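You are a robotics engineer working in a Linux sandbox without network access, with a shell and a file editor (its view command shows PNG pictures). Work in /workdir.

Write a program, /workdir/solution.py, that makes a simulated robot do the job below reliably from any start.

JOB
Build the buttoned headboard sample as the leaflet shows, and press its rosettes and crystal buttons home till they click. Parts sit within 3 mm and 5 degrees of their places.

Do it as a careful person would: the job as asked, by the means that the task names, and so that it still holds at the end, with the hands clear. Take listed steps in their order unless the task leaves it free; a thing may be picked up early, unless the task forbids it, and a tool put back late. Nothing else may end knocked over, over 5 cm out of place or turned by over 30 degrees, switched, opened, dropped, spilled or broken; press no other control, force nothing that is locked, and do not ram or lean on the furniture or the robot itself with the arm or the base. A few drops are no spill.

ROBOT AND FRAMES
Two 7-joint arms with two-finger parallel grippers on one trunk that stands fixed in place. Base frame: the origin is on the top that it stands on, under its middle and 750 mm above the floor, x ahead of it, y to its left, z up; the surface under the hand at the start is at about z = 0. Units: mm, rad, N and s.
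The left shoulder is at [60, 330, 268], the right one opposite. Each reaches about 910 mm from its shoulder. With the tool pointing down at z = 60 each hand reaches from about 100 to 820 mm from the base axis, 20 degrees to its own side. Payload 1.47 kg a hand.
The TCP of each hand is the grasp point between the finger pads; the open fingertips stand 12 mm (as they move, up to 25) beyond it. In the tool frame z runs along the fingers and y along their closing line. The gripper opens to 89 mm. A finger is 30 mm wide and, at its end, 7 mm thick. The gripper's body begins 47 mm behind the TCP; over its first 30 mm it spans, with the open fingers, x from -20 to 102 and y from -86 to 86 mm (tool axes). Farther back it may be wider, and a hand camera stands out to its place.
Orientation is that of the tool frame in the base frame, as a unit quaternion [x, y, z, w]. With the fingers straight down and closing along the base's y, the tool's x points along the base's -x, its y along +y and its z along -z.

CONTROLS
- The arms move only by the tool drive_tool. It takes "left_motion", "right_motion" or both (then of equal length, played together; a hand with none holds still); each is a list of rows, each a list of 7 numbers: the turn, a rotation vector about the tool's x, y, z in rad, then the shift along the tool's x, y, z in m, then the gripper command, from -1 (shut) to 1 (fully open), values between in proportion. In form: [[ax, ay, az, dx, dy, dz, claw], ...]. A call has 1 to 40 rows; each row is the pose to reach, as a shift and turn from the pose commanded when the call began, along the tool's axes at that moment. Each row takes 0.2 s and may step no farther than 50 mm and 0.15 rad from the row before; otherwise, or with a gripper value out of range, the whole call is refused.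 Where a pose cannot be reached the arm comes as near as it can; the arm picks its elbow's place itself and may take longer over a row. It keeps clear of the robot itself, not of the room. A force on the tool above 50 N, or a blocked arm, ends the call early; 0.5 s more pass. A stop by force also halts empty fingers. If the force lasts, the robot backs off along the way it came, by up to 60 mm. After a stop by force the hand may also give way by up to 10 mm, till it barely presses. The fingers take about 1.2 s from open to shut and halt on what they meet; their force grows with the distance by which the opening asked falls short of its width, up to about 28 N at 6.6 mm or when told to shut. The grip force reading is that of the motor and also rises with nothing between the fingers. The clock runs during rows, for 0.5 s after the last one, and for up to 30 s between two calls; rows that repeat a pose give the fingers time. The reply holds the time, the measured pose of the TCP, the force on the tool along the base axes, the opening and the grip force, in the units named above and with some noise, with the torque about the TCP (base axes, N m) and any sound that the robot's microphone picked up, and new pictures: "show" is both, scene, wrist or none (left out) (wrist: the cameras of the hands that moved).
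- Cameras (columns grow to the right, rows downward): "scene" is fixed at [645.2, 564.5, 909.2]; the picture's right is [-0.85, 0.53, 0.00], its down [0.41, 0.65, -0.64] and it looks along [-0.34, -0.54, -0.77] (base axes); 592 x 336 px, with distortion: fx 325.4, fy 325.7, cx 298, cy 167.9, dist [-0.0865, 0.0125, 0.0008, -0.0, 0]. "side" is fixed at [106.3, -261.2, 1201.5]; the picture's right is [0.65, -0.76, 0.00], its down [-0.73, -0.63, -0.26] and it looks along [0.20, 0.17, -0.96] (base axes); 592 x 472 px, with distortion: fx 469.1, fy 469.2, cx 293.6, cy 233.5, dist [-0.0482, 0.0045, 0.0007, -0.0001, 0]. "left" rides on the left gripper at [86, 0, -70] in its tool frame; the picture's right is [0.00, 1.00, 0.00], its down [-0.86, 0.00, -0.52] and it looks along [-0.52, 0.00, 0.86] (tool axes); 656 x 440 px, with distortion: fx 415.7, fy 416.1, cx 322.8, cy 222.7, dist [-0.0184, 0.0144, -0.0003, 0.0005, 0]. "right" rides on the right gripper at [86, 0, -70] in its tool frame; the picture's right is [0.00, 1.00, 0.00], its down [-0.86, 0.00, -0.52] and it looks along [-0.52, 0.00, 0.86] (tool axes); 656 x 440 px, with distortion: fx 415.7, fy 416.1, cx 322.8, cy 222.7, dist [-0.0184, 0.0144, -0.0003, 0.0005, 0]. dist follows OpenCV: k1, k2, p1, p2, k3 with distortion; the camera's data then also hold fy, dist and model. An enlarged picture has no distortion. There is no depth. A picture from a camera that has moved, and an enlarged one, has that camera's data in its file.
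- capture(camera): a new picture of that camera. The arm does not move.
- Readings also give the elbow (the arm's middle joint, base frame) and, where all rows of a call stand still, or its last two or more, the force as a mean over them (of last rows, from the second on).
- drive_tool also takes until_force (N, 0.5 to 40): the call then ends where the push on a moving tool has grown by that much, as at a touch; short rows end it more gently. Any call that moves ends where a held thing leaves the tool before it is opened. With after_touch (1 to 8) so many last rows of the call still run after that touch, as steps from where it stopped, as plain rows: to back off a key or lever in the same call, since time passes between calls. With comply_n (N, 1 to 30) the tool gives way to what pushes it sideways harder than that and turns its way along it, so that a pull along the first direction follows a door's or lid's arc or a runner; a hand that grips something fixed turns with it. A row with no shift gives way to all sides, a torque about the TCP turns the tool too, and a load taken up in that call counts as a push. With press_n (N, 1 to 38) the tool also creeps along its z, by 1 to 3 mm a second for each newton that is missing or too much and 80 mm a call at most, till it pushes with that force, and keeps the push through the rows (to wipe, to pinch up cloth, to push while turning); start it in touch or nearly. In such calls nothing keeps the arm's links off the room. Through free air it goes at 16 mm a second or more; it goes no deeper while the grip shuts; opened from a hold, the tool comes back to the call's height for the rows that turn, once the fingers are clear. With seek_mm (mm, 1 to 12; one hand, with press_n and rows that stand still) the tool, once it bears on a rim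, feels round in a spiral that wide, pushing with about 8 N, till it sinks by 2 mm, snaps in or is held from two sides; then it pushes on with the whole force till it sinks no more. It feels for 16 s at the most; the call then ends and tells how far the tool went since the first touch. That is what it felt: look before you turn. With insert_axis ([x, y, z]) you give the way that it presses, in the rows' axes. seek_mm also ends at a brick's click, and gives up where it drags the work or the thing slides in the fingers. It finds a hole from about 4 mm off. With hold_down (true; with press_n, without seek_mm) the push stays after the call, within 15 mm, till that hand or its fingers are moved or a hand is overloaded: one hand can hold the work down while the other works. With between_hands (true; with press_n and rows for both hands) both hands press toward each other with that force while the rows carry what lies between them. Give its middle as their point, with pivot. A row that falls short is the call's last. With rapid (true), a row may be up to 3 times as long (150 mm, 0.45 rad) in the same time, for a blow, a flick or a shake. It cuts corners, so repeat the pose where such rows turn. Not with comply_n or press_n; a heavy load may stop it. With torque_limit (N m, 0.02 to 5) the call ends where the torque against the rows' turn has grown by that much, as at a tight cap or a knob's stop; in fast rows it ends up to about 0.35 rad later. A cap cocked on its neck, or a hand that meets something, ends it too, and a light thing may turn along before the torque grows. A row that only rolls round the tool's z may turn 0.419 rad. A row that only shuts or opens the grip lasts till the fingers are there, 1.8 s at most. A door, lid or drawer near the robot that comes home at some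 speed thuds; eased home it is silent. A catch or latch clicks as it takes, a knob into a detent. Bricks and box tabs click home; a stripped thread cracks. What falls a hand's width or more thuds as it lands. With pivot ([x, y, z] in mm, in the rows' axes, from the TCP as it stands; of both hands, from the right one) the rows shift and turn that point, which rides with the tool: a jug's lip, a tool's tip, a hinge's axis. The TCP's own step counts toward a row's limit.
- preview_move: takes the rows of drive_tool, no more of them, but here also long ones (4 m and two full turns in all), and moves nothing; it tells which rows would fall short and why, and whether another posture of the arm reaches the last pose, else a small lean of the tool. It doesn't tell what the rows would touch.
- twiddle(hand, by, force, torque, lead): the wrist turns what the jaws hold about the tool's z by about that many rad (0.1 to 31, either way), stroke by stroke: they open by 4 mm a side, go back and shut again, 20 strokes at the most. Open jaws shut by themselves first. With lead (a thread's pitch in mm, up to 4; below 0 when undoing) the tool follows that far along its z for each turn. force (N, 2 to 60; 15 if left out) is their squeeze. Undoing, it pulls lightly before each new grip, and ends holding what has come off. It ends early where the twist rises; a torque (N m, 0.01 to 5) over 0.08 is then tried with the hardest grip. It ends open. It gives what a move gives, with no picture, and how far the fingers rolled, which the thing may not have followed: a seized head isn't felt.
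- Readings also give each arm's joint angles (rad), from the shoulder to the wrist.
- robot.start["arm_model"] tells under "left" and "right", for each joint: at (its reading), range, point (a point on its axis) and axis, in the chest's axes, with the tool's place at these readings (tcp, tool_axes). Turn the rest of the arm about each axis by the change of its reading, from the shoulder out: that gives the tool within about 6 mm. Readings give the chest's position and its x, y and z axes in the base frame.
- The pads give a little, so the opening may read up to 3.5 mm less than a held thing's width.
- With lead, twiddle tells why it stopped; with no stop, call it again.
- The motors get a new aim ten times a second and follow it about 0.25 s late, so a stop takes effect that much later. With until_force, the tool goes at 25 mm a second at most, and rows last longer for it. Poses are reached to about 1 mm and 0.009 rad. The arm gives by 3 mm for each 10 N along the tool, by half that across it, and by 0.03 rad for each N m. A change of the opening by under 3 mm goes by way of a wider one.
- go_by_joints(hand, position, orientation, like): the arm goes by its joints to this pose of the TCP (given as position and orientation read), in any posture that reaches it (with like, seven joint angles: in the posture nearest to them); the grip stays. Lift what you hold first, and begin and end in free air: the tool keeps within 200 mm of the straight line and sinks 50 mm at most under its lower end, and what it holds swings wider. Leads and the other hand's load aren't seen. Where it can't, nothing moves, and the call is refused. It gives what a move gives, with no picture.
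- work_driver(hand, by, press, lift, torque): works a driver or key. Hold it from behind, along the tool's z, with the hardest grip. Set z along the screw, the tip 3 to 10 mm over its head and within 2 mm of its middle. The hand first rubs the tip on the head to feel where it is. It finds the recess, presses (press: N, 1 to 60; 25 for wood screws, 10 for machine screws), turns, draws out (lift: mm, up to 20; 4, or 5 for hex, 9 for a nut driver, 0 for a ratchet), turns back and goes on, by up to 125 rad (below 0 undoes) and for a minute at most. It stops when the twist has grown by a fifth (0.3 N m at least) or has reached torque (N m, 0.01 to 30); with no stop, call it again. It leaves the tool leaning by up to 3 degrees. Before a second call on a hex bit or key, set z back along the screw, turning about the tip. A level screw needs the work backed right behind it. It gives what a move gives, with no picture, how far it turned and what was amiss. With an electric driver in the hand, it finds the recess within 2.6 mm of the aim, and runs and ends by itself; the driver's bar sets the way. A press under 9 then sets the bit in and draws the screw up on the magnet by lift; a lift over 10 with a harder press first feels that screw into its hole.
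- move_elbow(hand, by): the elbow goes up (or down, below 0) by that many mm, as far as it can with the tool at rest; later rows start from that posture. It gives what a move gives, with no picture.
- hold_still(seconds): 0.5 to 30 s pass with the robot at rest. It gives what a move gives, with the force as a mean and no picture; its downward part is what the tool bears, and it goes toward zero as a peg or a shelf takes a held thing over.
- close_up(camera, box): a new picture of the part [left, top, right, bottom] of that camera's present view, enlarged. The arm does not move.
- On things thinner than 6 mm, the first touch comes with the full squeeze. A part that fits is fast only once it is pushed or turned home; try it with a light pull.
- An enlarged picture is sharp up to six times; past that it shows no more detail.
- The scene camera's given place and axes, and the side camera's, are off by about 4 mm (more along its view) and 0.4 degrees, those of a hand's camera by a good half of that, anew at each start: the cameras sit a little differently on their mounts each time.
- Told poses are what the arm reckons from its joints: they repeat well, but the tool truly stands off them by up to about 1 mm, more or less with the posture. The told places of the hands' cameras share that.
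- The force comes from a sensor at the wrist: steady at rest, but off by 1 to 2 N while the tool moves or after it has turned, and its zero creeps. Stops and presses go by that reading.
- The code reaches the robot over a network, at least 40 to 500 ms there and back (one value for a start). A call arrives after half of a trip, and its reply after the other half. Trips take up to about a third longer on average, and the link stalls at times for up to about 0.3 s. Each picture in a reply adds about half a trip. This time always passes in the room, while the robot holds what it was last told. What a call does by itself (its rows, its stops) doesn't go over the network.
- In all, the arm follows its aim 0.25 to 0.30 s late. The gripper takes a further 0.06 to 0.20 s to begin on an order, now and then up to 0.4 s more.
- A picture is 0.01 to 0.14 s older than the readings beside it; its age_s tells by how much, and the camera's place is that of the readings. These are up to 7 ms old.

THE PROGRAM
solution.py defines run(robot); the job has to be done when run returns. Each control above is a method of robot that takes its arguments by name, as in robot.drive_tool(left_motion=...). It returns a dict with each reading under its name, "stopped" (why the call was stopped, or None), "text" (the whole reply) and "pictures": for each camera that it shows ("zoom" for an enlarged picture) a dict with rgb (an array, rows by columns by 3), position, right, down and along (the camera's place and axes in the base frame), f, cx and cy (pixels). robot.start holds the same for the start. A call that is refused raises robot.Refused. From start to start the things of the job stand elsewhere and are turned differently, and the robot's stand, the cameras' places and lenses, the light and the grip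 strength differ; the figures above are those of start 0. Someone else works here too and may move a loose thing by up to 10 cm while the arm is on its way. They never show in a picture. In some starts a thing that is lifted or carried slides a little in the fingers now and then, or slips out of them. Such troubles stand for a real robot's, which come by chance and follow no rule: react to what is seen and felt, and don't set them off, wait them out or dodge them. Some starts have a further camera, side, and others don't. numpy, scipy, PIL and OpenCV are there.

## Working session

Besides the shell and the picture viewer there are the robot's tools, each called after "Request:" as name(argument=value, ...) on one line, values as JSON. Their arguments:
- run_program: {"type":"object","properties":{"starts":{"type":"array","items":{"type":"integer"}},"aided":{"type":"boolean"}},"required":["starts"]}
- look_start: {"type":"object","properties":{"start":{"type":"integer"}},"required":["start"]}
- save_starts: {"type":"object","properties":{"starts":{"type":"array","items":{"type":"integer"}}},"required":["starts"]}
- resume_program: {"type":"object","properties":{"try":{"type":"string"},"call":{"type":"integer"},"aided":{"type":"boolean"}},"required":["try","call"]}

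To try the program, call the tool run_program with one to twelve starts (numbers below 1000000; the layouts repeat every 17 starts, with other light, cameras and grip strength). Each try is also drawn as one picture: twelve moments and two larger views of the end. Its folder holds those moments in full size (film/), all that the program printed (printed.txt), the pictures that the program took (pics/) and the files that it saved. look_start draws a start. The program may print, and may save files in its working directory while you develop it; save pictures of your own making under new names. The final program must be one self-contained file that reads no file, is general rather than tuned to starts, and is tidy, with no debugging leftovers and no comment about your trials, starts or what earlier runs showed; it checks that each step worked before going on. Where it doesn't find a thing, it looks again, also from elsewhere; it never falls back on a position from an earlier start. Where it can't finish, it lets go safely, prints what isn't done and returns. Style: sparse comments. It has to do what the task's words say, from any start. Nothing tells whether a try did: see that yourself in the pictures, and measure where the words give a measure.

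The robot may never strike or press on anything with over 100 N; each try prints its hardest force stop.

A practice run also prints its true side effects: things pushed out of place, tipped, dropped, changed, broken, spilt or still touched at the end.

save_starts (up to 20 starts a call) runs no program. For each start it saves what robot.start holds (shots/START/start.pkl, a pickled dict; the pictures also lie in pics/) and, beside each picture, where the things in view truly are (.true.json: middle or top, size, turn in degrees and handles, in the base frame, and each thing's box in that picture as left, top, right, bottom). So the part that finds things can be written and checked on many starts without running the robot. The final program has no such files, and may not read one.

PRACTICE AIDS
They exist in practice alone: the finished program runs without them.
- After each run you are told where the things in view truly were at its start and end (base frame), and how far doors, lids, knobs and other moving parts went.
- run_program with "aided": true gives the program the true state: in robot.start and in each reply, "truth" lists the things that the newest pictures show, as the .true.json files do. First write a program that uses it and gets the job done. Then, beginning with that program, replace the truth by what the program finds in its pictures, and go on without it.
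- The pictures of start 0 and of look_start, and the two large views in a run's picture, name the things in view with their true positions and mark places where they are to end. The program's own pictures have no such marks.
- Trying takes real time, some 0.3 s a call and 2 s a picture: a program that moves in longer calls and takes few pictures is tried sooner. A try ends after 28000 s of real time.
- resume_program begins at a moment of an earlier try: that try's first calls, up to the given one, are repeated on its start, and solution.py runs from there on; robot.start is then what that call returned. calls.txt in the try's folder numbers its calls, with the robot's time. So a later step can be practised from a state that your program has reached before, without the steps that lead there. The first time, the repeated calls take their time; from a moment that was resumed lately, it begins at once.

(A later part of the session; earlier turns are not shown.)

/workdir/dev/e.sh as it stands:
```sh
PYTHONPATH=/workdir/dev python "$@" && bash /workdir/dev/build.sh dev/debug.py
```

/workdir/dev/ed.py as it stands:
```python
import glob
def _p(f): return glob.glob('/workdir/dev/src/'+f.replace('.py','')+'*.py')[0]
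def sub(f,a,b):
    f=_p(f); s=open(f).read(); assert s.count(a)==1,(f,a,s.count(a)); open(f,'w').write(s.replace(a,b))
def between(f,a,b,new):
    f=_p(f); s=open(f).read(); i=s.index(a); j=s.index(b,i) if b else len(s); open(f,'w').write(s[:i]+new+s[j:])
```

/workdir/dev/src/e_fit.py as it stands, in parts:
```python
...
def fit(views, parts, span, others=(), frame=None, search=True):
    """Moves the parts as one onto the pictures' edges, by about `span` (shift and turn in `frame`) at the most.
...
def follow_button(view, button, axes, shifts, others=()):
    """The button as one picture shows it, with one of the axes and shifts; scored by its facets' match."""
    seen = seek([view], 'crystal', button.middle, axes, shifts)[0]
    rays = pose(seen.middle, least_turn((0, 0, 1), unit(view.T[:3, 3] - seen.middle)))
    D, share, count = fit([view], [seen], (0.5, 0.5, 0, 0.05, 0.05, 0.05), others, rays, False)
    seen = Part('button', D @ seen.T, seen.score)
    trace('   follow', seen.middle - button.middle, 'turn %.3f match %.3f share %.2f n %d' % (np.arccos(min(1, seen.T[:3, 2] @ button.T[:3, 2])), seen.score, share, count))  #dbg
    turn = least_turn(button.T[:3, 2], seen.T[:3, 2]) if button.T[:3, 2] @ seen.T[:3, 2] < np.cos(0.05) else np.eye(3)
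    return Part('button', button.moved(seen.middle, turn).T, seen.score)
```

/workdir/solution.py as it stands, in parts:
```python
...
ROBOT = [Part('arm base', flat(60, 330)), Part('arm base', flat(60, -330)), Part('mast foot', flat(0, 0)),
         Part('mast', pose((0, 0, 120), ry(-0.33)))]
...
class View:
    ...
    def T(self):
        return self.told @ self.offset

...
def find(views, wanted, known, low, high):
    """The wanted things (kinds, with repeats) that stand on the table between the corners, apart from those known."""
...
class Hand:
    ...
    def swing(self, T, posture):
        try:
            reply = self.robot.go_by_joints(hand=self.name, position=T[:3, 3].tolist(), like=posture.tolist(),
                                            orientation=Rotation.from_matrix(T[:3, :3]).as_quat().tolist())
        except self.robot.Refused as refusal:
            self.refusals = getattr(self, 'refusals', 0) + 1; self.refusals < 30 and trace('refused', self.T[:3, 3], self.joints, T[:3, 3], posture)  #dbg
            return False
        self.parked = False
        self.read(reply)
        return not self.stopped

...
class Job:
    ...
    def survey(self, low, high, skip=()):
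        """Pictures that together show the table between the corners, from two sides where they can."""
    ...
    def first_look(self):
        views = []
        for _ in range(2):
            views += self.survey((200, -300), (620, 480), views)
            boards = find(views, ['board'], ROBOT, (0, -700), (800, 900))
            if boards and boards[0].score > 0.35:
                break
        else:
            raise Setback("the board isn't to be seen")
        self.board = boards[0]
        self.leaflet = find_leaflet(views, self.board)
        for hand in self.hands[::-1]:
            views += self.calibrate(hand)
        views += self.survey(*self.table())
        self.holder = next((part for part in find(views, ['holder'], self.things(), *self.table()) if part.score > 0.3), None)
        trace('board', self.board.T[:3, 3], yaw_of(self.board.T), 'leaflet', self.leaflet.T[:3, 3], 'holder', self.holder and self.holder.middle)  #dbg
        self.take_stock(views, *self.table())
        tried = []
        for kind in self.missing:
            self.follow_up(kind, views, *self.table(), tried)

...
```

View /workdir/dev/m.png

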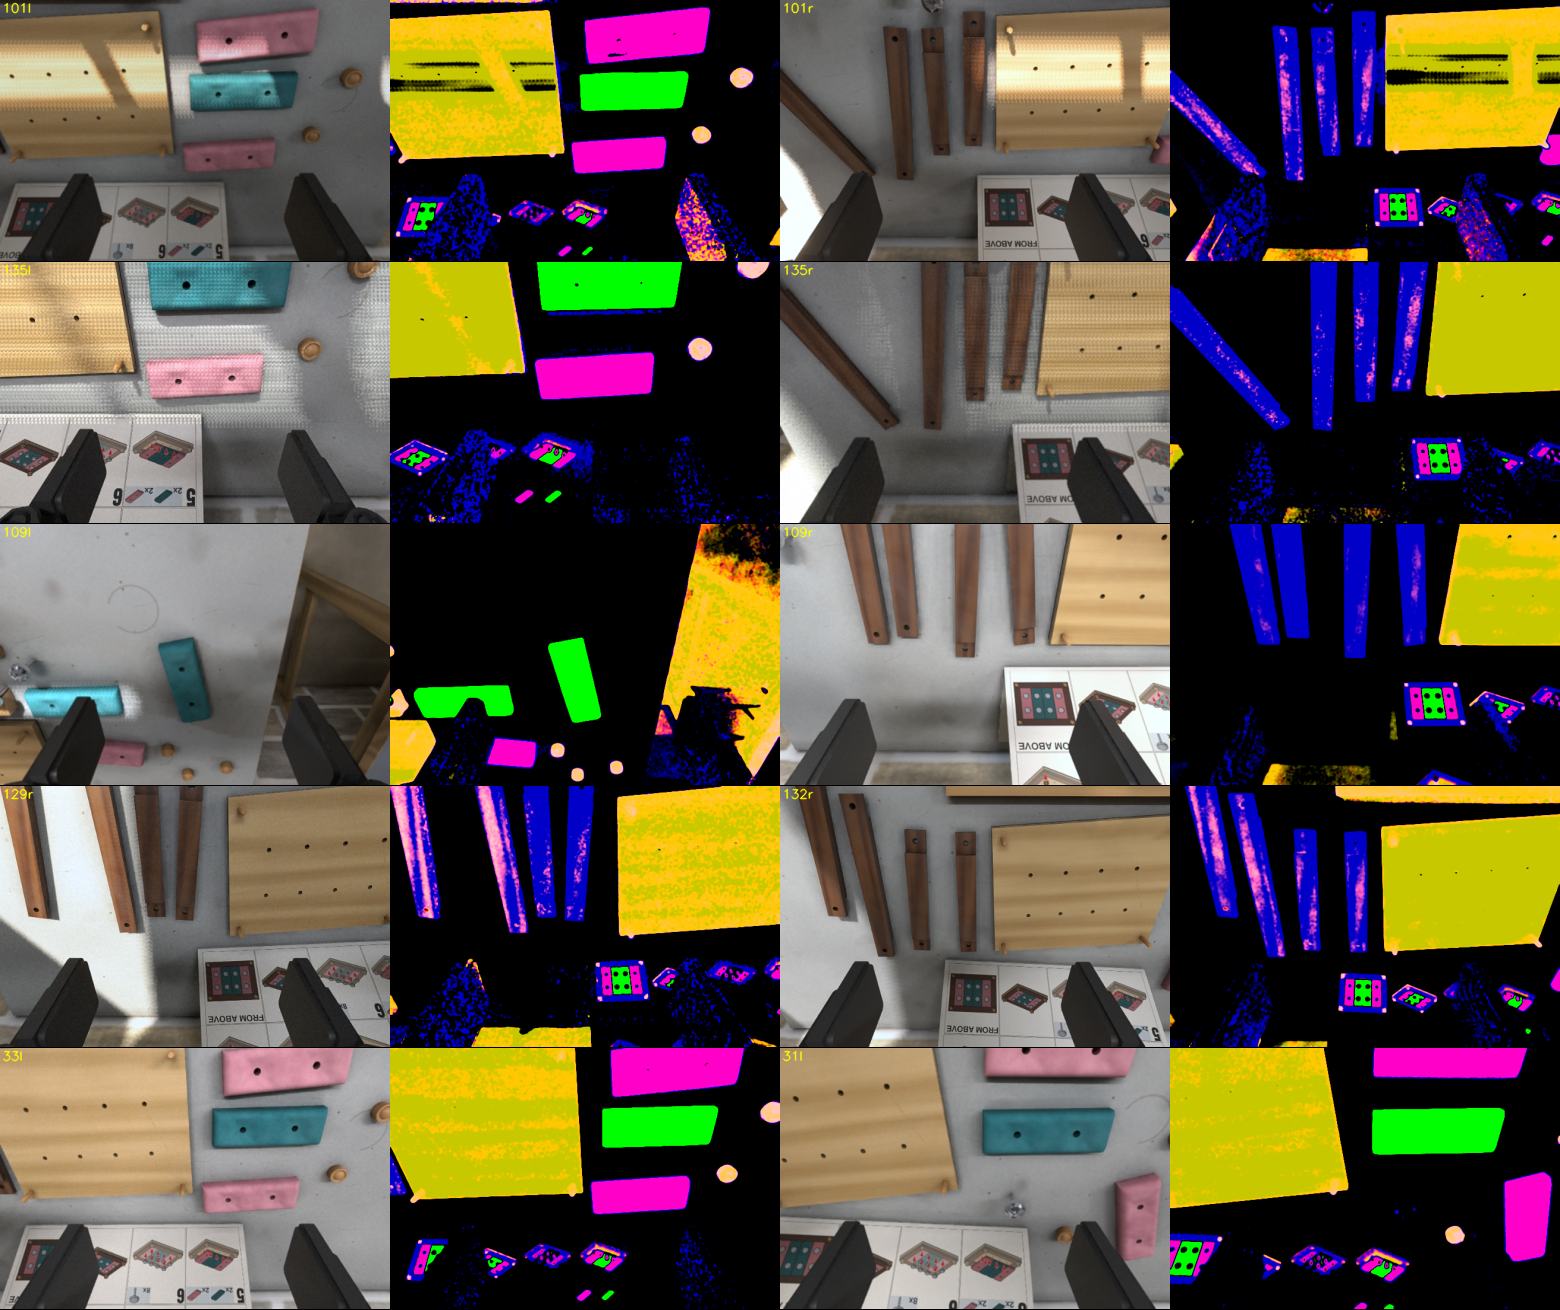

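```bash
cd /workdir/dev; cat > /tmp/e1.py <<'EOF'
from ed import *
sub('j_', """        for _ in range(2):
            views += self.survey((200, -300), (620, 480), views)
            boards = find(views, ['board'], ROBOT, (0, -700), (800, 900))
            if boards and boards[0].score > 0.35:
""", """        for least in (0.35, 0.25, 0.12):
            views += self.survey((200, -300), (620, 480), views)
            boards = find(views, ['board'], ROBOT, (0, -700), (800, 900))
            if boards and boards[0].score > least:
""")
sub('i_', """        except self.robot.Refused as refusal:
""", """        except self.robot.Refused:
""")
sub('e_', "D, share, count = fit([view], [seen], (0.5", "D, _, _ = fit([view], [seen], (0.5")
sub('e_', "'turn %.3f match %.3f share %.2f n %d' % (np.arccos(min(1, seen.T[:3, 2] @ button.T[:3, 2])), seen.score, share, count))", "'turn %.3f match %.3f' % (np.arccos(min(1, seen.T[:3, 2] @ button.T[:3, 2])), seen.score))")
EOF
bash e.sh /tmp/e1.py; cd ..; cat dev/build.sh; bash dev/build.sh final; wc solution.py; awk 'length>130' solution.py | wc -l;  awk 'length>120' solution.py | wc -l; grep -n -E "trace|dbg" solution.py; sed -n 1,128p solution.py; sed -n 1,94p dev/src/e_fit.py
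```

```text
#!/bin/bash
# build.sh [extra files...] : solution.py = src/*.py + extras ; build.sh final : strips #dbg lines
cd /workdir; cat dev/src/*.py > dev/sol.py
if [ "$1" = final ]; then grep -v '#dbg$' dev/sol.py > solution.py; else cat dev/sol.py "$@" > solution.py; fi
echo 'def trace(*a): print(*a)' >> dev/sol.py
  2038  12830 101518 solution.py
15
64
"""Builds the buttoned headboard sample: stiles, rails, rosettes, pads and crystal buttons, in the leaflet's order."""
from collections import Counter
from contextlib import suppress
from dataclasses import dataclass
from functools import cached_property, lru_cache
from itertools import islice, product

import cv2
import numpy as np
from numpy.lib.stride_tricks import sliding_window_view
from scipy.ndimage import gaussian_filter1d, maximum_filter1d
from scipy.optimize import differential_evolution, least_squares, linear_sum_assignment
from scipy.spatial.transform import Rotation

PI = np.pi


# ---------------------------------------------------------------- poses

def rz(a):
    c, s, o = np.cos(a), np.sin(a), np.zeros(np.shape(a))
    return np.stack([c, -s, o, s, c, o, o, o, o + 1], -1).reshape(np.shape(a) + (3, 3))


def ry(a):
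    c, s, o = np.cos(a), np.sin(a), np.zeros(np.shape(a))
    return np.stack([c, o, s, o, o + 1, o, -s, o, c], -1).reshape(np.shape(a) + (3, 3))


def wrap(a):
    return (a + PI) % (2 * PI) - PI


def pose(p=(0, 0, 0), R=np.eye(3)):
    T = np.eye(4)
    T[:3, :3], T[:3, 3] = R, p
    return T


def flat(x, y, z=0.0, yaw=0.0):
    return pose((x, y, z), rz(yaw))


def twist(d):
    return pose(d[:3], Rotation.from_rotvec(d[3:]).as_matrix())


def rolled(a):
    return twist([0, 0, 0, a, 0, 0])


def least_turn(a, b):
    """The turn that takes the direction a to b."""
    axis = np.cross(a, b)
    return Rotation.from_rotvec(unit(axis) * np.arctan2(np.linalg.norm(axis), np.dot(a, b))).as_matrix()


def square_up(axes):
    u, _, vt = np.linalg.svd(np.array(axes, float).T)
    return u @ vt


def inv(T):
    return pose(-T[:3, :3].T @ T[:3, 3], T[:3, :3].T)


def apply(T, P):
    return np.asarray(P, float) @ T[:3, :3].T + T[:3, 3]


def raised(T, by):
    return pose((0, 0, by)) @ T


def yaw_of(T):
    return np.arctan2(T[1, 0], T[0, 0])


def turn_between(A, B):
    return Rotation.from_matrix(A[:3, :3].T @ B[:3, :3]).as_rotvec()


def apart(A, B):
    return np.linalg.norm(A[:2, 3] - B[:2, 3])


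def downward(yaw, tilt=0.0):
    """Tool axes with the fingers down; a positive tilt lowers the camera."""
    return rz(yaw) @ ry(-tilt) @ np.diag([-1.0, 1.0, -1.0])


def box(xs, ys, zs):
    return np.array(list(product(xs, ys, zs)), float)


def lattice(spans, step):
    return box(*[np.linspace(a, b, int(np.ceil(abs(b - a) / step)) + 1) for a, b in spans])


def slab(length, width, *zs):
    return box((-length / 2, length / 2), (-width / 2, width / 2), zs)


def ring(r, z, x=0.0, y=0.0, n=24):
    a = np.arange(n) * 2 * PI / n
    return np.stack([x + r * np.cos(a), y + r * np.sin(a), np.full(n, float(z))], 1)


def unit(v):
    return v / (np.linalg.norm(v, axis=-1, keepdims=True) + 1e-9)


def directions(count):
    """Evenly spread over a ball, from straight up to straight down."""
    k = np.arange(count)
    z = 1 - 2 * k / (count - 1)
    return np.stack([np.sqrt(1 - z * z) * np.cos(2.4 * k), np.sqrt(1 - z * z) * np.sin(2.4 * k), z], 1)


def turned(*profile, x=0.0, y=0.0):
    return np.vstack([ring(r, z, x, y) for r, z in profile])


# ---------------------------------------------------------------- the parts

@dataclass
class Shape:
    """A thing in its own axes (origin under its middle, x along it): convex solids, rims (x, y, z, radius) and creases."""
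# ---------------------------------------------------------------- fitting outlines to pictures

def within(hull, uv, margin):
    side = np.roll(hull, -1, 0) - hull
    outward = unit(side[:, ::-1] * (1, -1))
    return (uv @ outward.T - (hull * outward).sum(1)).max(1) < margin


def hidden(view, P, other):
    """Which of the points lie behind the other thing."""
    behind = np.zeros(len(P), bool)
    eye, local = apply(inv(other.T), view.T[:3, 3]), apply(inv(other.T), P)
    for solid, (middle, half, _) in zip(other.shape.solids, other.shape.bounds):
        cuts = (np.array([middle - half - 1, middle + half + 1])[:, None] - eye) / (local - eye + 1e-9)
        enter, leave = cuts.min(0).max(1), cuts.max(0).min(1)
        crossed = (enter < np.minimum(leave, 1)) & (leave > 0)
        if crossed.any():
            solid = apply(other.T, solid)
            behind |= crossed & (P[:, 2] < solid[:, 2].max() - 1) & within(view.hull(solid), view.pix(P), 2)
    return behind


def outline(view, part, others=()):
    """Points on the part's visible silhouette and rims, and the picture's normals there."""
    solids = [apply(part.T, solid) for solid in part.shape.solids]
    points, tangents, eye = [], [], apply(inv(part.T), view.T[:3, 3])
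    for solid in solids:
        uv = view.pix(solid).astype(np.float32)
        a = cv2.convexHull(uv, returnPoints=False)[:, 0]
        b = np.roll(a, -1)
        way = np.r_[0, np.cumsum(np.linalg.norm(uv[b] - uv[a], axis=1).clip(1e-3, 900))]
        at = np.interp(np.arange(1, way[-1], np.clip(way[-1] / 160, 2, 7)), way, np.arange(len(way)))
        i = at.astype(int)
        along = solid[b[i]] - solid[a[i]]
        P = solid[a[i]] + (at - i)[:, None] * along
        shown = np.ones(len(P), bool)
        for other, own in zip(solids, part.shape.solids):
            if other is not solid:
                in_front = np.maximum((P - part.T[:3, 3]) @ part.T[:3, 2], eye[2]) < own[:, 2].min() - 9.5
                shown &= in_front | ~within(view.hull(other), view.pix(P), -0.3)
        points.append(P[shown])
        tangents.append(along[shown])
    if part.T[:3, 2] @ (view.T[:3, 3] - part.middle) > 0:
        for x, y, z, r in part.shape.rims:
            spokes = ring(1, 0, n=24 if r < 8 else 48)
            for solid, own in zip(solids, part.shape.solids):
                if own[:, 2].min() >= z:
                    spokes = spokes[~within(view.hull(solid), view.pix(apply(part.T, (x, y, z) + r * spokes)), 2)]
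            points.append(apply(part.T, (x, y, z) + r * spokes))
            tangents.append(spokes @ (part.T[:3, :3] @ rz(PI / 2)).T)
    for P, along, facing in part.shape.creases:
        shown = (unit(eye - P) * facing).sum(1) > 0.15
        points.append(apply(part.T, P[shown]))
        tangents.append(along[shown] @ part.T[:3, :3].T)
    P, along = np.vstack(points + [np.zeros((0, 3))]), np.vstack(tangents + [np.zeros((0, 3))])
    uv = view.pix(P)
    shown = sample(view.clear, uv)[:, 0] > 0.99
    for other in others:
        if other is not part and apart(other.T, part.T) < 60 + (other.shape.size.max() + part.shape.size.max()) / 2:
            shown &= ~hidden(view, P, other)
    along = view.pix(P + 0.1 * unit(along)) - uv
    return P[shown], unit(along[shown, ::-1] * (1, -1))


def edge_strength(view, at, normals):
    """How strongly the picture changes along the normals, at a table of pixels."""
    gx, gy = (sample(slope, at) for slope in slopes(view))
    across = ((gx * normals[..., :1] + gy * normals[..., 1:]) ** 2).sum(2)
    return across ** 1.5 / ((gx * gx + gy * gy).sum(2) + 1e-9)


def read_edges(views, parts, others, frame, span, reach):
    """For outline points: pixels moved by each freedom of `frame`, and the edge profile across the outline."""
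    rates, profiles = [np.zeros((0, len(np.flatnonzero(span))))], [np.zeros((0, len(reach)))]
    for view, part in product(views, parts):
        P, normals = outline(view, part, others)
        if len(P):
            uv = view.pix(P)
            nudges = [frame @ twist(0.01 * step) @ inv(frame) for step in np.diag(span) if step.any()]
            rates.append(np.stack([((view.pix(apply(D, P)) - uv) * normals).sum(1) * 100 for D in nudges], 1))
            profiles.append(edge_strength(view, uv[:, None] + reach[:, None] * normals[:, None], normals[:, None]))
    return np.vstack(rates), np.vstack(profiles)


def search_edges(rates, profiles):
    """The move, in units of the span, that lays most of the outline on edges."""
    rng, middle = np.random.default_rng(0), profiles.shape[1] // 2
    votes = profiles / (profiles + 0.03)
    best = np.zeros(rates.shape[1])
    spread = np.sqrt((rates ** 2).sum(1).mean())
    for scale in (1.0, 0.4, 0.15):
        field = gaussian_filter1d(votes, max(0.6, 0.09 * scale * spread), axis=1, mode='constant')
        moves = best + scale * rng.uniform(-1, 1, (1200, len(best))) * np.linspace(0, 1, 1200)[:, None] ** 0.15
        at = np.clip(np.rint(rates @ moves.T).astype(int) + middle, 0, 2 * middle)
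```

```bash
cd /workdir; wc -l solution.py dev/src/*.py; ls runs | tail -12; awk 'length>120' solution.py | wc -l
```

```text
  2038 solution.py
   123 dev/src/a_geometry.py
   119 dev/src/b_parts.py
    63 dev/src/c_hand_shape.py
    91 dev/src/d_view.py
   200 dev/src/e_fit.py
   260 dev/src/f_find.py
    69 dev/src/g_arm.py
   269 dev/src/h_plan.py
   188 dev/src/i_hand.py
   689 dev/src/j_job.py
  4109 total
025_start22
025_start30
025_start31
025_start32
025_start33
026_start22
026_start34
026_start35
026_start36
026_start37
026_start40
029_start37
64
```

```bash
cd /workdir; cat dev/build.sh; cat dev/ed.py; cat dev/debug.py | head -80
```

```text
#!/bin/bash
# build.sh [extra files...] : solution.py = src/*.py + extras ; build.sh final : strips #dbg lines
cd /workdir; cat dev/src/*.py > dev/sol.py
if [ "$1" = final ]; then grep -v '#dbg$' dev/sol.py > solution.py; else cat dev/sol.py "$@" > solution.py; fi
echo 'def trace(*a): print(*a)' >> dev/sol.py
import glob
def _p(f): return glob.glob('/workdir/dev/src/'+f.replace('.py','')+'*.py')[0]
def sub(f,a,b):
    f=_p(f); s=open(f).read(); assert s.count(a)==1,(f,a,s.count(a)); open(f,'w').write(s.replace(a,b))
def between(f,a,b,new):
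    f=_p(f); s=open(f).read(); i=s.index(a); j=s.index(b,i) if b else len(s); open(f,'w').write(s[:i]+new+s[j:])


# ---- dev only
import pickle, sys
np.set_printoptions(precision=1, suppress=True, linewidth=200)
_state = {'calls': 0, 'clock': 0}
_fits = []
_out = open('trace.txt', 'w'); _print = print
def print(*a):
    _print(*a, file=_out); _out.flush()
def trace(*a):
    print(f"[{_state['calls']}]", *a)
class _Spy:
    def __init__(s, r): s.r = r; s.start = r.start; s.Refused = r.Refused
    def __getattr__(s, n):
        def f(**kw):
            o = getattr(s.r, n)(**kw); _state['calls'] += 1; _state['reply'] = o
            if o.get('heard'): trace('HEARD', o['heard'])
            st = o.get('stopped')
            if st and 'seek_mm' not in kw and ('until_force' not in kw or 'as much as was asked' not in st): trace('STOPPED', n, st[:200])
            return o
        return f
_look = Hand.look
def _looked(hand):
    v = _look(hand); v.id = _state['calls']; o = _state['reply']; p = dict(o['pictures'][hand.name])
    p['rgb'] = cv2.imencode('.jpg', v.rgb[..., ::-1], [cv2.IMWRITE_JPEG_QUALITY, 97, cv2.IMWRITE_JPEG_SAMPLING_FACTOR, cv2.IMWRITE_JPEG_SAMPLING_FACTOR_444])[1]
    _views[v.id] = (hand.name, p, hand.opening, o.get('truth')); _offsets[hand.name] = hand.offset
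    return v
_views, _offsets = {}, {}
Hand.look = _looked
_fit = fit
def fit(views, parts, span, others=(), frame=None, search=True):
    out = _fit(views, parts, span, others, frame, search)
    who = sys._getframe(1).f_code.co_name
    if who not in ('confirm', 'find_leaflet', 'calibrate', 'find_board'):
        _fits.append((_state['calls'], who, [v.id for v in views], [(p.kind, p.T.copy()) for p in parts], span, [(p.kind, p.T.copy()) for p in others], frame, out))
    return out
_run = run
def run(robot):
    import time; t0 = time.process_time()
    try:
        _run(_Spy(robot)); print('cpu %.0f' % (time.process_time() - t0))
    finally:
        pickle.dump((_views, _offsets, _fits), open('log.pkl', 'wb'))
```

```bash
cd /workdir; cat dev/src/a_*.py dev/src/b_*.py dev/src/c_*.py dev/src/d_*.py
```

```text
"""Builds the buttoned headboard sample: stiles, rails, rosettes, pads and crystal buttons, in the leaflet's order."""
from collections import Counter
from contextlib import suppress
from dataclasses import dataclass
from functools import cached_property, lru_cache
from itertools import islice, product

import cv2
import numpy as np
from numpy.lib.stride_tricks import sliding_window_view
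from scipy.ndimage import gaussian_filter1d, maximum_filter1d
from scipy.optimize import differential_evolution, least_squares, linear_sum_assignment
from scipy.spatial.transform import Rotation

PI = np.pi


# ---------------------------------------------------------------- poses

def rz(a):
    c, s, o = np.cos(a), np.sin(a), np.zeros(np.shape(a))
    return np.stack([c, -s, o, s, c, o, o, o, o + 1], -1).reshape(np.shape(a) + (3, 3))


def ry(a):
    c, s, o = np.cos(a), np.sin(a), np.zeros(np.shape(a))
    return np.stack([c, o, s, o, o + 1, o, -s, o, c], -1).reshape(np.shape(a) + (3, 3))


def wrap(a):
    return (a + PI) % (2 * PI) - PI


def pose(p=(0, 0, 0), R=np.eye(3)):
    T = np.eye(4)
    T[:3, :3], T[:3, 3] = R, p
    return T


def flat(x, y, z=0.0, yaw=0.0):
    return pose((x, y, z), rz(yaw))


def twist(d):
    return pose(d[:3], Rotation.from_rotvec(d[3:]).as_matrix())


def rolled(a):
    return twist([0, 0, 0, a, 0, 0])


def least_turn(a, b):
    """The turn that takes the direction a to b."""
    axis = np.cross(a, b)
    return Rotation.from_rotvec(unit(axis) * np.arctan2(np.linalg.norm(axis), np.dot(a, b))).as_matrix()


def square_up(axes):
    u, _, vt = np.linalg.svd(np.array(axes, float).T)
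    return u @ vt


def inv(T):
    return pose(-T[:3, :3].T @ T[:3, 3], T[:3, :3].T)


def apply(T, P):
    return np.asarray(P, float) @ T[:3, :3].T + T[:3, 3]


def raised(T, by):
    return pose((0, 0, by)) @ T


def yaw_of(T):
    return np.arctan2(T[1, 0], T[0, 0])


def turn_between(A, B):
    return Rotation.from_matrix(A[:3, :3].T @ B[:3, :3]).as_rotvec()


def apart(A, B):
    return np.linalg.norm(A[:2, 3] - B[:2, 3])


def downward(yaw, tilt=0.0):
    """Tool axes with the fingers down; a positive tilt lowers the camera."""
    return rz(yaw) @ ry(-tilt) @ np.diag([-1.0, 1.0, -1.0])


def box(xs, ys, zs):
    return np.array(list(product(xs, ys, zs)), float)


def lattice(spans, step):
    return box(*[np.linspace(a, b, int(np.ceil(abs(b - a) / step)) + 1) for a, b in spans])


def slab(length, width, *zs):
    return box((-length / 2, length / 2), (-width / 2, width / 2), zs)


def ring(r, z, x=0.0, y=0.0, n=24):
    a = np.arange(n) * 2 * PI / n
    return np.stack([x + r * np.cos(a), y + r * np.sin(a), np.full(n, float(z))], 1)


def unit(v):
    return v / (np.linalg.norm(v, axis=-1, keepdims=True) + 1e-9)


def directions(count):
    """Evenly spread over a ball, from straight up to straight down."""
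    k = np.arange(count)
    z = 1 - 2 * k / (count - 1)
    return np.stack([np.sqrt(1 - z * z) * np.cos(2.4 * k), np.sqrt(1 - z * z) * np.sin(2.4 * k), z], 1)


def turned(*profile, x=0.0, y=0.0):
    return np.vstack([ring(r, z, x, y) for r, z in profile])


# ---------------------------------------------------------------- the parts

@dataclass
class Shape:
    """A thing in its own axes (origin under its middle, x along it): convex solids, rims (x, y, z, radius) and creases."""
    solids: tuple = ()
    rims: tuple = ()
    creases: tuple = ()

    @cached_property
    def points(self):
        return np.vstack(self.solids)

    @cached_property
    def size(self):
        return np.ptp(self.points, axis=0)

    @cached_property
    def bounds(self):
        """For each solid its box's middle, half size and the radius of its upright edges."""
        halves = [np.ptp(solid, axis=0) / 2 for solid in self.solids]
        return [(solid.min(0) + half, half, half[0] * (len(solid) >= 48)) for solid, half in zip(self.solids, halves)]

    @cached_property
    def cloud(self):
        cuts = [lattice(zip(middle - half, middle + half), 12) for middle, half, radius in self.bounds if not radius]
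        return np.vstack(cuts or [self.points[::2]])


def round_crease(r, z, facing):
    """Points on a circular edge, its directions there, and which way (outward, upward) the surface faces."""
    points = ring(r, z, n=24 if r < 8 else 48)
    return np.stack([points, points * (1, 1, 0) @ rz(PI / 2).T / r, ring(*facing, n=len(points))])


def crystal_cut(girdle, star, table, apex):
    """The same for the edges between a crystal's facets."""
    a, b, c = ring(*girdle, n=12), ring(*star, n=24)[1::2], ring(*table, n=12)
    before = np.roll(b, 1, 0)
    edges = [(a, np.roll(a, 1, 0), 3), (a, b, 3), (a, before, 3), (b, before, 4), (c, b, 1), (c, before, 1),
             (c, np.roll(c, 1, 0), 2), (c, (0, 0, apex), 1)]
    marks = [(p + (q - p) * (k + 0.7) / (n + 0.4), q - p) for p, q, n in edges for k in range(n)]
    points, along = (np.vstack(column) for column in zip(*marks))
    return np.stack([points, unit(along), unit(points - (0, 0, 28))])


BOARD_TOP, FRAME_TOP, DOWEL_TOP, PAD_TOP, PAD_DIMPLE, BUTTON_HEAD = 18.0, 36.0, 47.0, 43.0, 19.3, 40.25
DOWELS = list(product((-99.0, 99.0), (-129.0, 129.0)))
SOCKETS = list(product((38.0, -38.0), (-84.75, -28.25, 28.25, 84.75)))
PAD = Shape((np.vstack([slab(163, 56, 0), slab(161, 56, 15.2), slab(161, 53, 17.5), slab(156, 41, 22.5), slab(146, 32, 25)]),),
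            ((-38, 0, PAD_DIMPLE, 4.65), (38, 0, PAD_DIMPLE, 4.65)))
BUTTON = (turned((7.5, 31), (15, 37), (15, 43.5), (10.3, 47.4), (4.9, 49.6)), turned((2.9, 0), (2.9, 31)))
SHAPES = {
    'board': Shape((slab(230, 290, 1, BOARD_TOP),), tuple((x, y, BOARD_TOP, 3.5) for x, y in SOCKETS)),
    'dowel': Shape((turned((4, BOARD_TOP), (4, DOWEL_TOP - 3), (2.5, DOWEL_TOP)),)),
    'stile': Shape((slab(230, 32, 0, 9), slab(166, 32, 9, 18)), ((-99, 0, 9, 5), (99, 0, 9, 5))),
    'rail': Shape((slab(290, 32, 9, 18), slab(226, 32, 0, 9)), ((-129, 0, 18, 5), (129, 0, 18, 5))),
    'rosette': Shape((turned((14, 0), (14, 12.5), (13.6, 14), (11, 14.8), (2, 18)),),
                     ((0, 0, 14, 13.6), (0, 0, 14.8, 11), (0, 0, 13.6, 9)),
                     (round_crease(14, 0, (0.7, -0.7)), round_crease(4.3, 0, (0, -1)))),
    'pink pad': PAD,
    'teal pad': PAD,
    'button': Shape(BUTTON, ((0, 0, 43.5, 15), (0, 0, 43.5, 13.8))),
    'crystal': Shape(BUTTON, ((0, 0, 43.5, 15),),
                     (crystal_cut((14.3, 43.3), (10.5, 47.4), (5, 49.6), 50.2), round_crease(15, 37, (0.9, -0.43)),
                      round_crease(2.9, 0, (0, -1)))),
    'holder': Shape((slab(350, 40, 1, 26.5),), tuple((44 * i - 154, 0, 26.5, 4) for i in range(8))),
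    'leaflet': Shape((box((0, 3), (-210, 210), (0, 310)),)),
    'arm base': Shape((turned((66, 0), (66, 330)), box((-125, -40), (-16, 16), (20, 60)))),
    'mast foot': Shape((turned((46, 0), (46, 102)), box((-130, 71), (-26, 26), (102, 122)))),
    'mast': Shape((turned((24, 0), (24, 700)),)),
    'wall': Shape((box((0, 300), (-2000, 2000), (-100, 1500)),)),
}
BARS, ROUND = ('stile', 'rail'), ('rosette', 'button')


@dataclass(eq=False)
class Part:
    kind: str
    T: np.ndarray
    score: float = 0.0
    studied: bool = False

    @property
    def shape(self):
        return SHAPES[self.kind]

    @property
    def middle(self):
        return apply(self.T, (0, 0, BUTTON_HEAD if self.shape.solids is BUTTON else self.shape.size[2] / 2))

    @property
    def lean(self):
        return np.arccos(np.clip(self.T[2, 2], -1, 1))

    @property
    def upper_side(self):
        """Which of a long part's sides is up, in quarter turns from its top."""
        return 0 if self.kind in ROUND else round(np.arctan2(*self.T[2, 1:3]) * 2 / PI)

    @property
    def lowest(self):
        return apply(self.T, self.shape.points)[:, 2].min()

    def moved(self, middle, turn=np.eye(3)):
        return Part(self.kind, pose(middle, turn) @ pose(-self.middle) @ self.T, self.score, self.studied)


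# Where each part belongs in the board's axes, in the leaflet's order.
SEATS = ([Part('stile', flat(0, y, BOARD_TOP)) for y in (129, -129)]
         + [Part('rail', flat(x, 0, BOARD_TOP, PI / 2)) for x in (99, -99)]
         + [Part('rosette', flat(x, y, FRAME_TOP)) for x, y in DOWELS]
         + [Part('pink pad', flat(0, y, BOARD_TOP)) for y in (84.75, -84.75)]
         + [Part('teal pad', flat(0, y, BOARD_TOP)) for y in (28.25, -28.25)]
         + [Part('button', flat(x, y, 6)) for x, y in SOCKETS])
ROBOT = [Part('arm base', flat(60, 330)), Part('arm base', flat(60, -330)), Part('mast foot', flat(0, 0)),
         Part('mast', pose((0, 0, 120), ry(-0.33)))]


# ---------------------------------------------------------------- the hand's shape, and room for it

MOUNT = pose((85.7, 0, -70.26), square_up([(0, 1, 0), (-0.856, 0, -0.517), (-0.517, 0, 0.856)]))
FULL_OPENING, FINGER_HALF = 89.0, 15.5


def fingertip(opening):
    """How far the fingertips stand beyond the TCP; they swing on links 55 mm long."""
    return np.sqrt(55.0 ** 2 - (opening / 2 - 9.0) ** 2) - 30.0


def finger_blocks(opening, layers=((FINGER_HALF, 7.5, 0, 50), (9, 15, 9, 55))):
    tip = fingertip(opening)
    return [((-half, half), (side * opening / 2, side * (opening / 2 + thick)), (tip - top, tip - low))
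            for side in (-1, 1) for half, thick, low, top in layers]


@lru_cache(None)
def finger_points(opening):
    return np.vstack([lattice(block, 8) for block in finger_blocks(opening)])


@lru_cache(None)
def body_points(opening):
    blocks = finger_blocks(opening, ((17, 26, 46, 70),)) + [
        ((-20, 20), (-60, 60), (-77, -47)), ((-36, 36), (-52, 52), (-150, -77)), ((62, 103), (-23, 23), (-100, -59))]
    return np.vstack([lattice(block, 24) for block in blocks] + [turned((45, -130), (58, -170), (58, -230), (58, -290))[::2]])


class Obstacles:
    def __init__(self, parts):
        solids = [(inv(part.T @ pose(middle)), half, radius) for part in parts for middle, half, radius in part.shape.bounds]
        self.into, self.half, self.radius = (np.array(column) for column in zip(*solids))

    def distances(self, points, which):
        into, radius = self.into[which], self.radius[which, None]
        out = np.abs(points @ into[:, :3, :3].transpose(0, 2, 1) + into[:, None, :3, 3]) - self.half[which, None]
        x, y, z = out[..., 0] + radius, out[..., 1] + radius, out[..., 2]
        side = np.hypot(np.maximum(x, 0), np.maximum(y, 0)) + np.minimum(np.maximum(x, y), 0) - radius
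        return np.hypot(np.maximum(side, 0), np.maximum(z, 0)) + np.minimum(np.maximum(side, z), 0)

    def gap(self, points):
        """How near the points come to any obstacle; 40 mm counts as far."""
        middle = points.mean(0)
        near = self.distances(middle[None], slice(None))[:, 0] < np.linalg.norm(points - middle, axis=1).max() + 40
        return self.distances(points, near).min(initial=40.0)

    def hand_gap(self, T, opening):
        """Room for the hand at T; its body needs more of it than the fingers do."""
        body = apply(T, body_points(opening))
        return min(self.gap(apply(T, finger_points(opening))), self.gap(body) - 3, body[:, 2].min() - 8)


def lowered(part, obstacles):
    """The part, brought straight down on what lies under it."""
    while min(part.lowest, obstacles.gap(apply(part.T, part.shape.cloud))) > 3:
        part = part.moved(part.middle - (0, 0, 3))
    return part


COLUMNS = Obstacles(ROBOT)


# ---------------------------------------------------------------- pictures

def log_colours(rgb, blur):
    return np.log(cv2.GaussianBlur(rgb.astype(np.float32), (0, 0), blur) + 8).transpose(2, 0, 1)


class WhiteBalance:
    """Takes a camera's colour cast out of its pictures; from high up, the commonest tint is that of the grey table."""
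    TINTS = np.arange(-0.8, 0.801, 0.01)

    def __init__(self):
        self.counts = np.zeros((len(self.TINTS) - 1,) * 2)

    def learn(self, rgb):
        r, g, b = log_colours(rgb[::2, ::2], 1)
        lit = (g > 3.9) & (np.max([r, g, b], 0) < 5.5)
        self.counts += np.histogram2d((r - g)[lit], (g - b)[lit], self.TINTS)[0]

    def corrected(self, rgb):
        counts = cv2.GaussianBlur(self.counts, (0, 0), 1.5)
        redder, yellower = self.TINTS[list(np.unravel_index(counts.argmax(), counts.shape))] + 0.005
        return np.uint8(np.clip(rgb * np.exp([-1.06 * redder, 0, 1.06 * yellower]) + 0.5, 0, 255))


class View:
    """A hand camera's picture. `offset` (how the camera truly sits on its mount) is shared with the hand."""

    def __init__(self, picture, offset, opening):
        self.rgb, self.offset, self.opening = picture['rgb'], offset, opening
        self.told = pose(picture['position'], square_up([picture[k] for k in ('right', 'down', 'along')]))
        self.tool = self.told @ inv(MOUNT)
        self.f = np.array([picture['f'], picture.get('fy', picture['f'])])
        self.centre = np.array([picture['cx'], picture['cy']])
        self.lens = picture.get('dist', np.zeros(5))
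        self.layers = {}

    @property
    def T(self):
        return self.told @ self.offset

    def pix(self, X):
        d = apply(inv(self.T), X)
        depth = np.maximum(d[..., 2], 5.0)
        x, y = d[..., 0] / depth, d[..., 1] / depth
        k1, k2, p1, p2, k3 = self.lens
        r = np.minimum(x * x + y * y, 1.5)
        gain = 1 + r * (k1 + r * (k2 + r * k3))
        x1, y1 = np.clip(x, -1.2, 1.2), np.clip(y, -1.2, 1.2)
        bent = np.stack([x * gain + 2 * p1 * x1 * y1 + p2 * (r + 2 * x1 * x1),
                         y * gain + p1 * (r + 2 * y1 * y1) + 2 * p2 * x1 * y1], -1)
        return bent * self.f + self.centre

    def hull(self, X):
        return cv2.convexHull(np.clip(self.pix(X), -20000, 20000).astype(np.float32))[:, 0]

    @cached_property
    def clear(self):
        """Where the picture shows the room and not the fingers."""
        mask = np.full(self.rgb.shape[:2], 255, np.uint8)
        for block in finger_blocks(self.opening):
            cv2.fillConvexPoly(mask, np.round(self.hull(apply(self.tool, box(*block)))).astype(np.int32), 0)
        return cv2.erode(mask, np.ones((7, 7)), borderValue=0)

    @cached_property
    def tones(self):
        """Per pixel: log brightness, and how much redder and yellower it is than the grey table."""
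        r, g, b = log_colours(self.rgb, 0.7)
        tint = cv2.GaussianBlur(np.dstack([r - g, g - b]), (0, 0), 1)
        grey = (np.abs(tint) < (0.06, 0.09)).all(2) & (g > 4.2) & (r < 5.5)
        if grey.mean() > 0.05:
            tint -= np.median(tint[grey], axis=0)
        return np.float16((r + g + b) / 3), np.float16(tint)


@lru_cache(10)
def slopes(view):
    """The picture's gradients along its columns and rows, in brightness and two colour differences."""
    fine, level = (cv2.GaussianBlur(view.rgb.astype(np.float32), (0, 0), blur) + 8 for blur in (0.6, 5))
    mix = np.float32([[1 / 3, 1 / 3, 1 / 3], [2, -2, 0], [0, 2, -2]])
    return [cv2.transform(cv2.Sobel(fine, cv2.CV_32F, dx, 1 - dx) / (8 * level), mix) for dx in (1, 0)]


def sample(image, uv):
    """The image's values at the pixels uv; bytes come as shares of one."""
    uv = np.asarray(uv, np.float32)
    if not len(uv):
        return np.zeros((0, 1) + image.shape[2:])
    values = cv2.remap(image, uv if uv.ndim == 3 else uv[:, None], None, cv2.INTER_LINEAR)
    return values / np.float32(255) if image.dtype == np.uint8 else values
```

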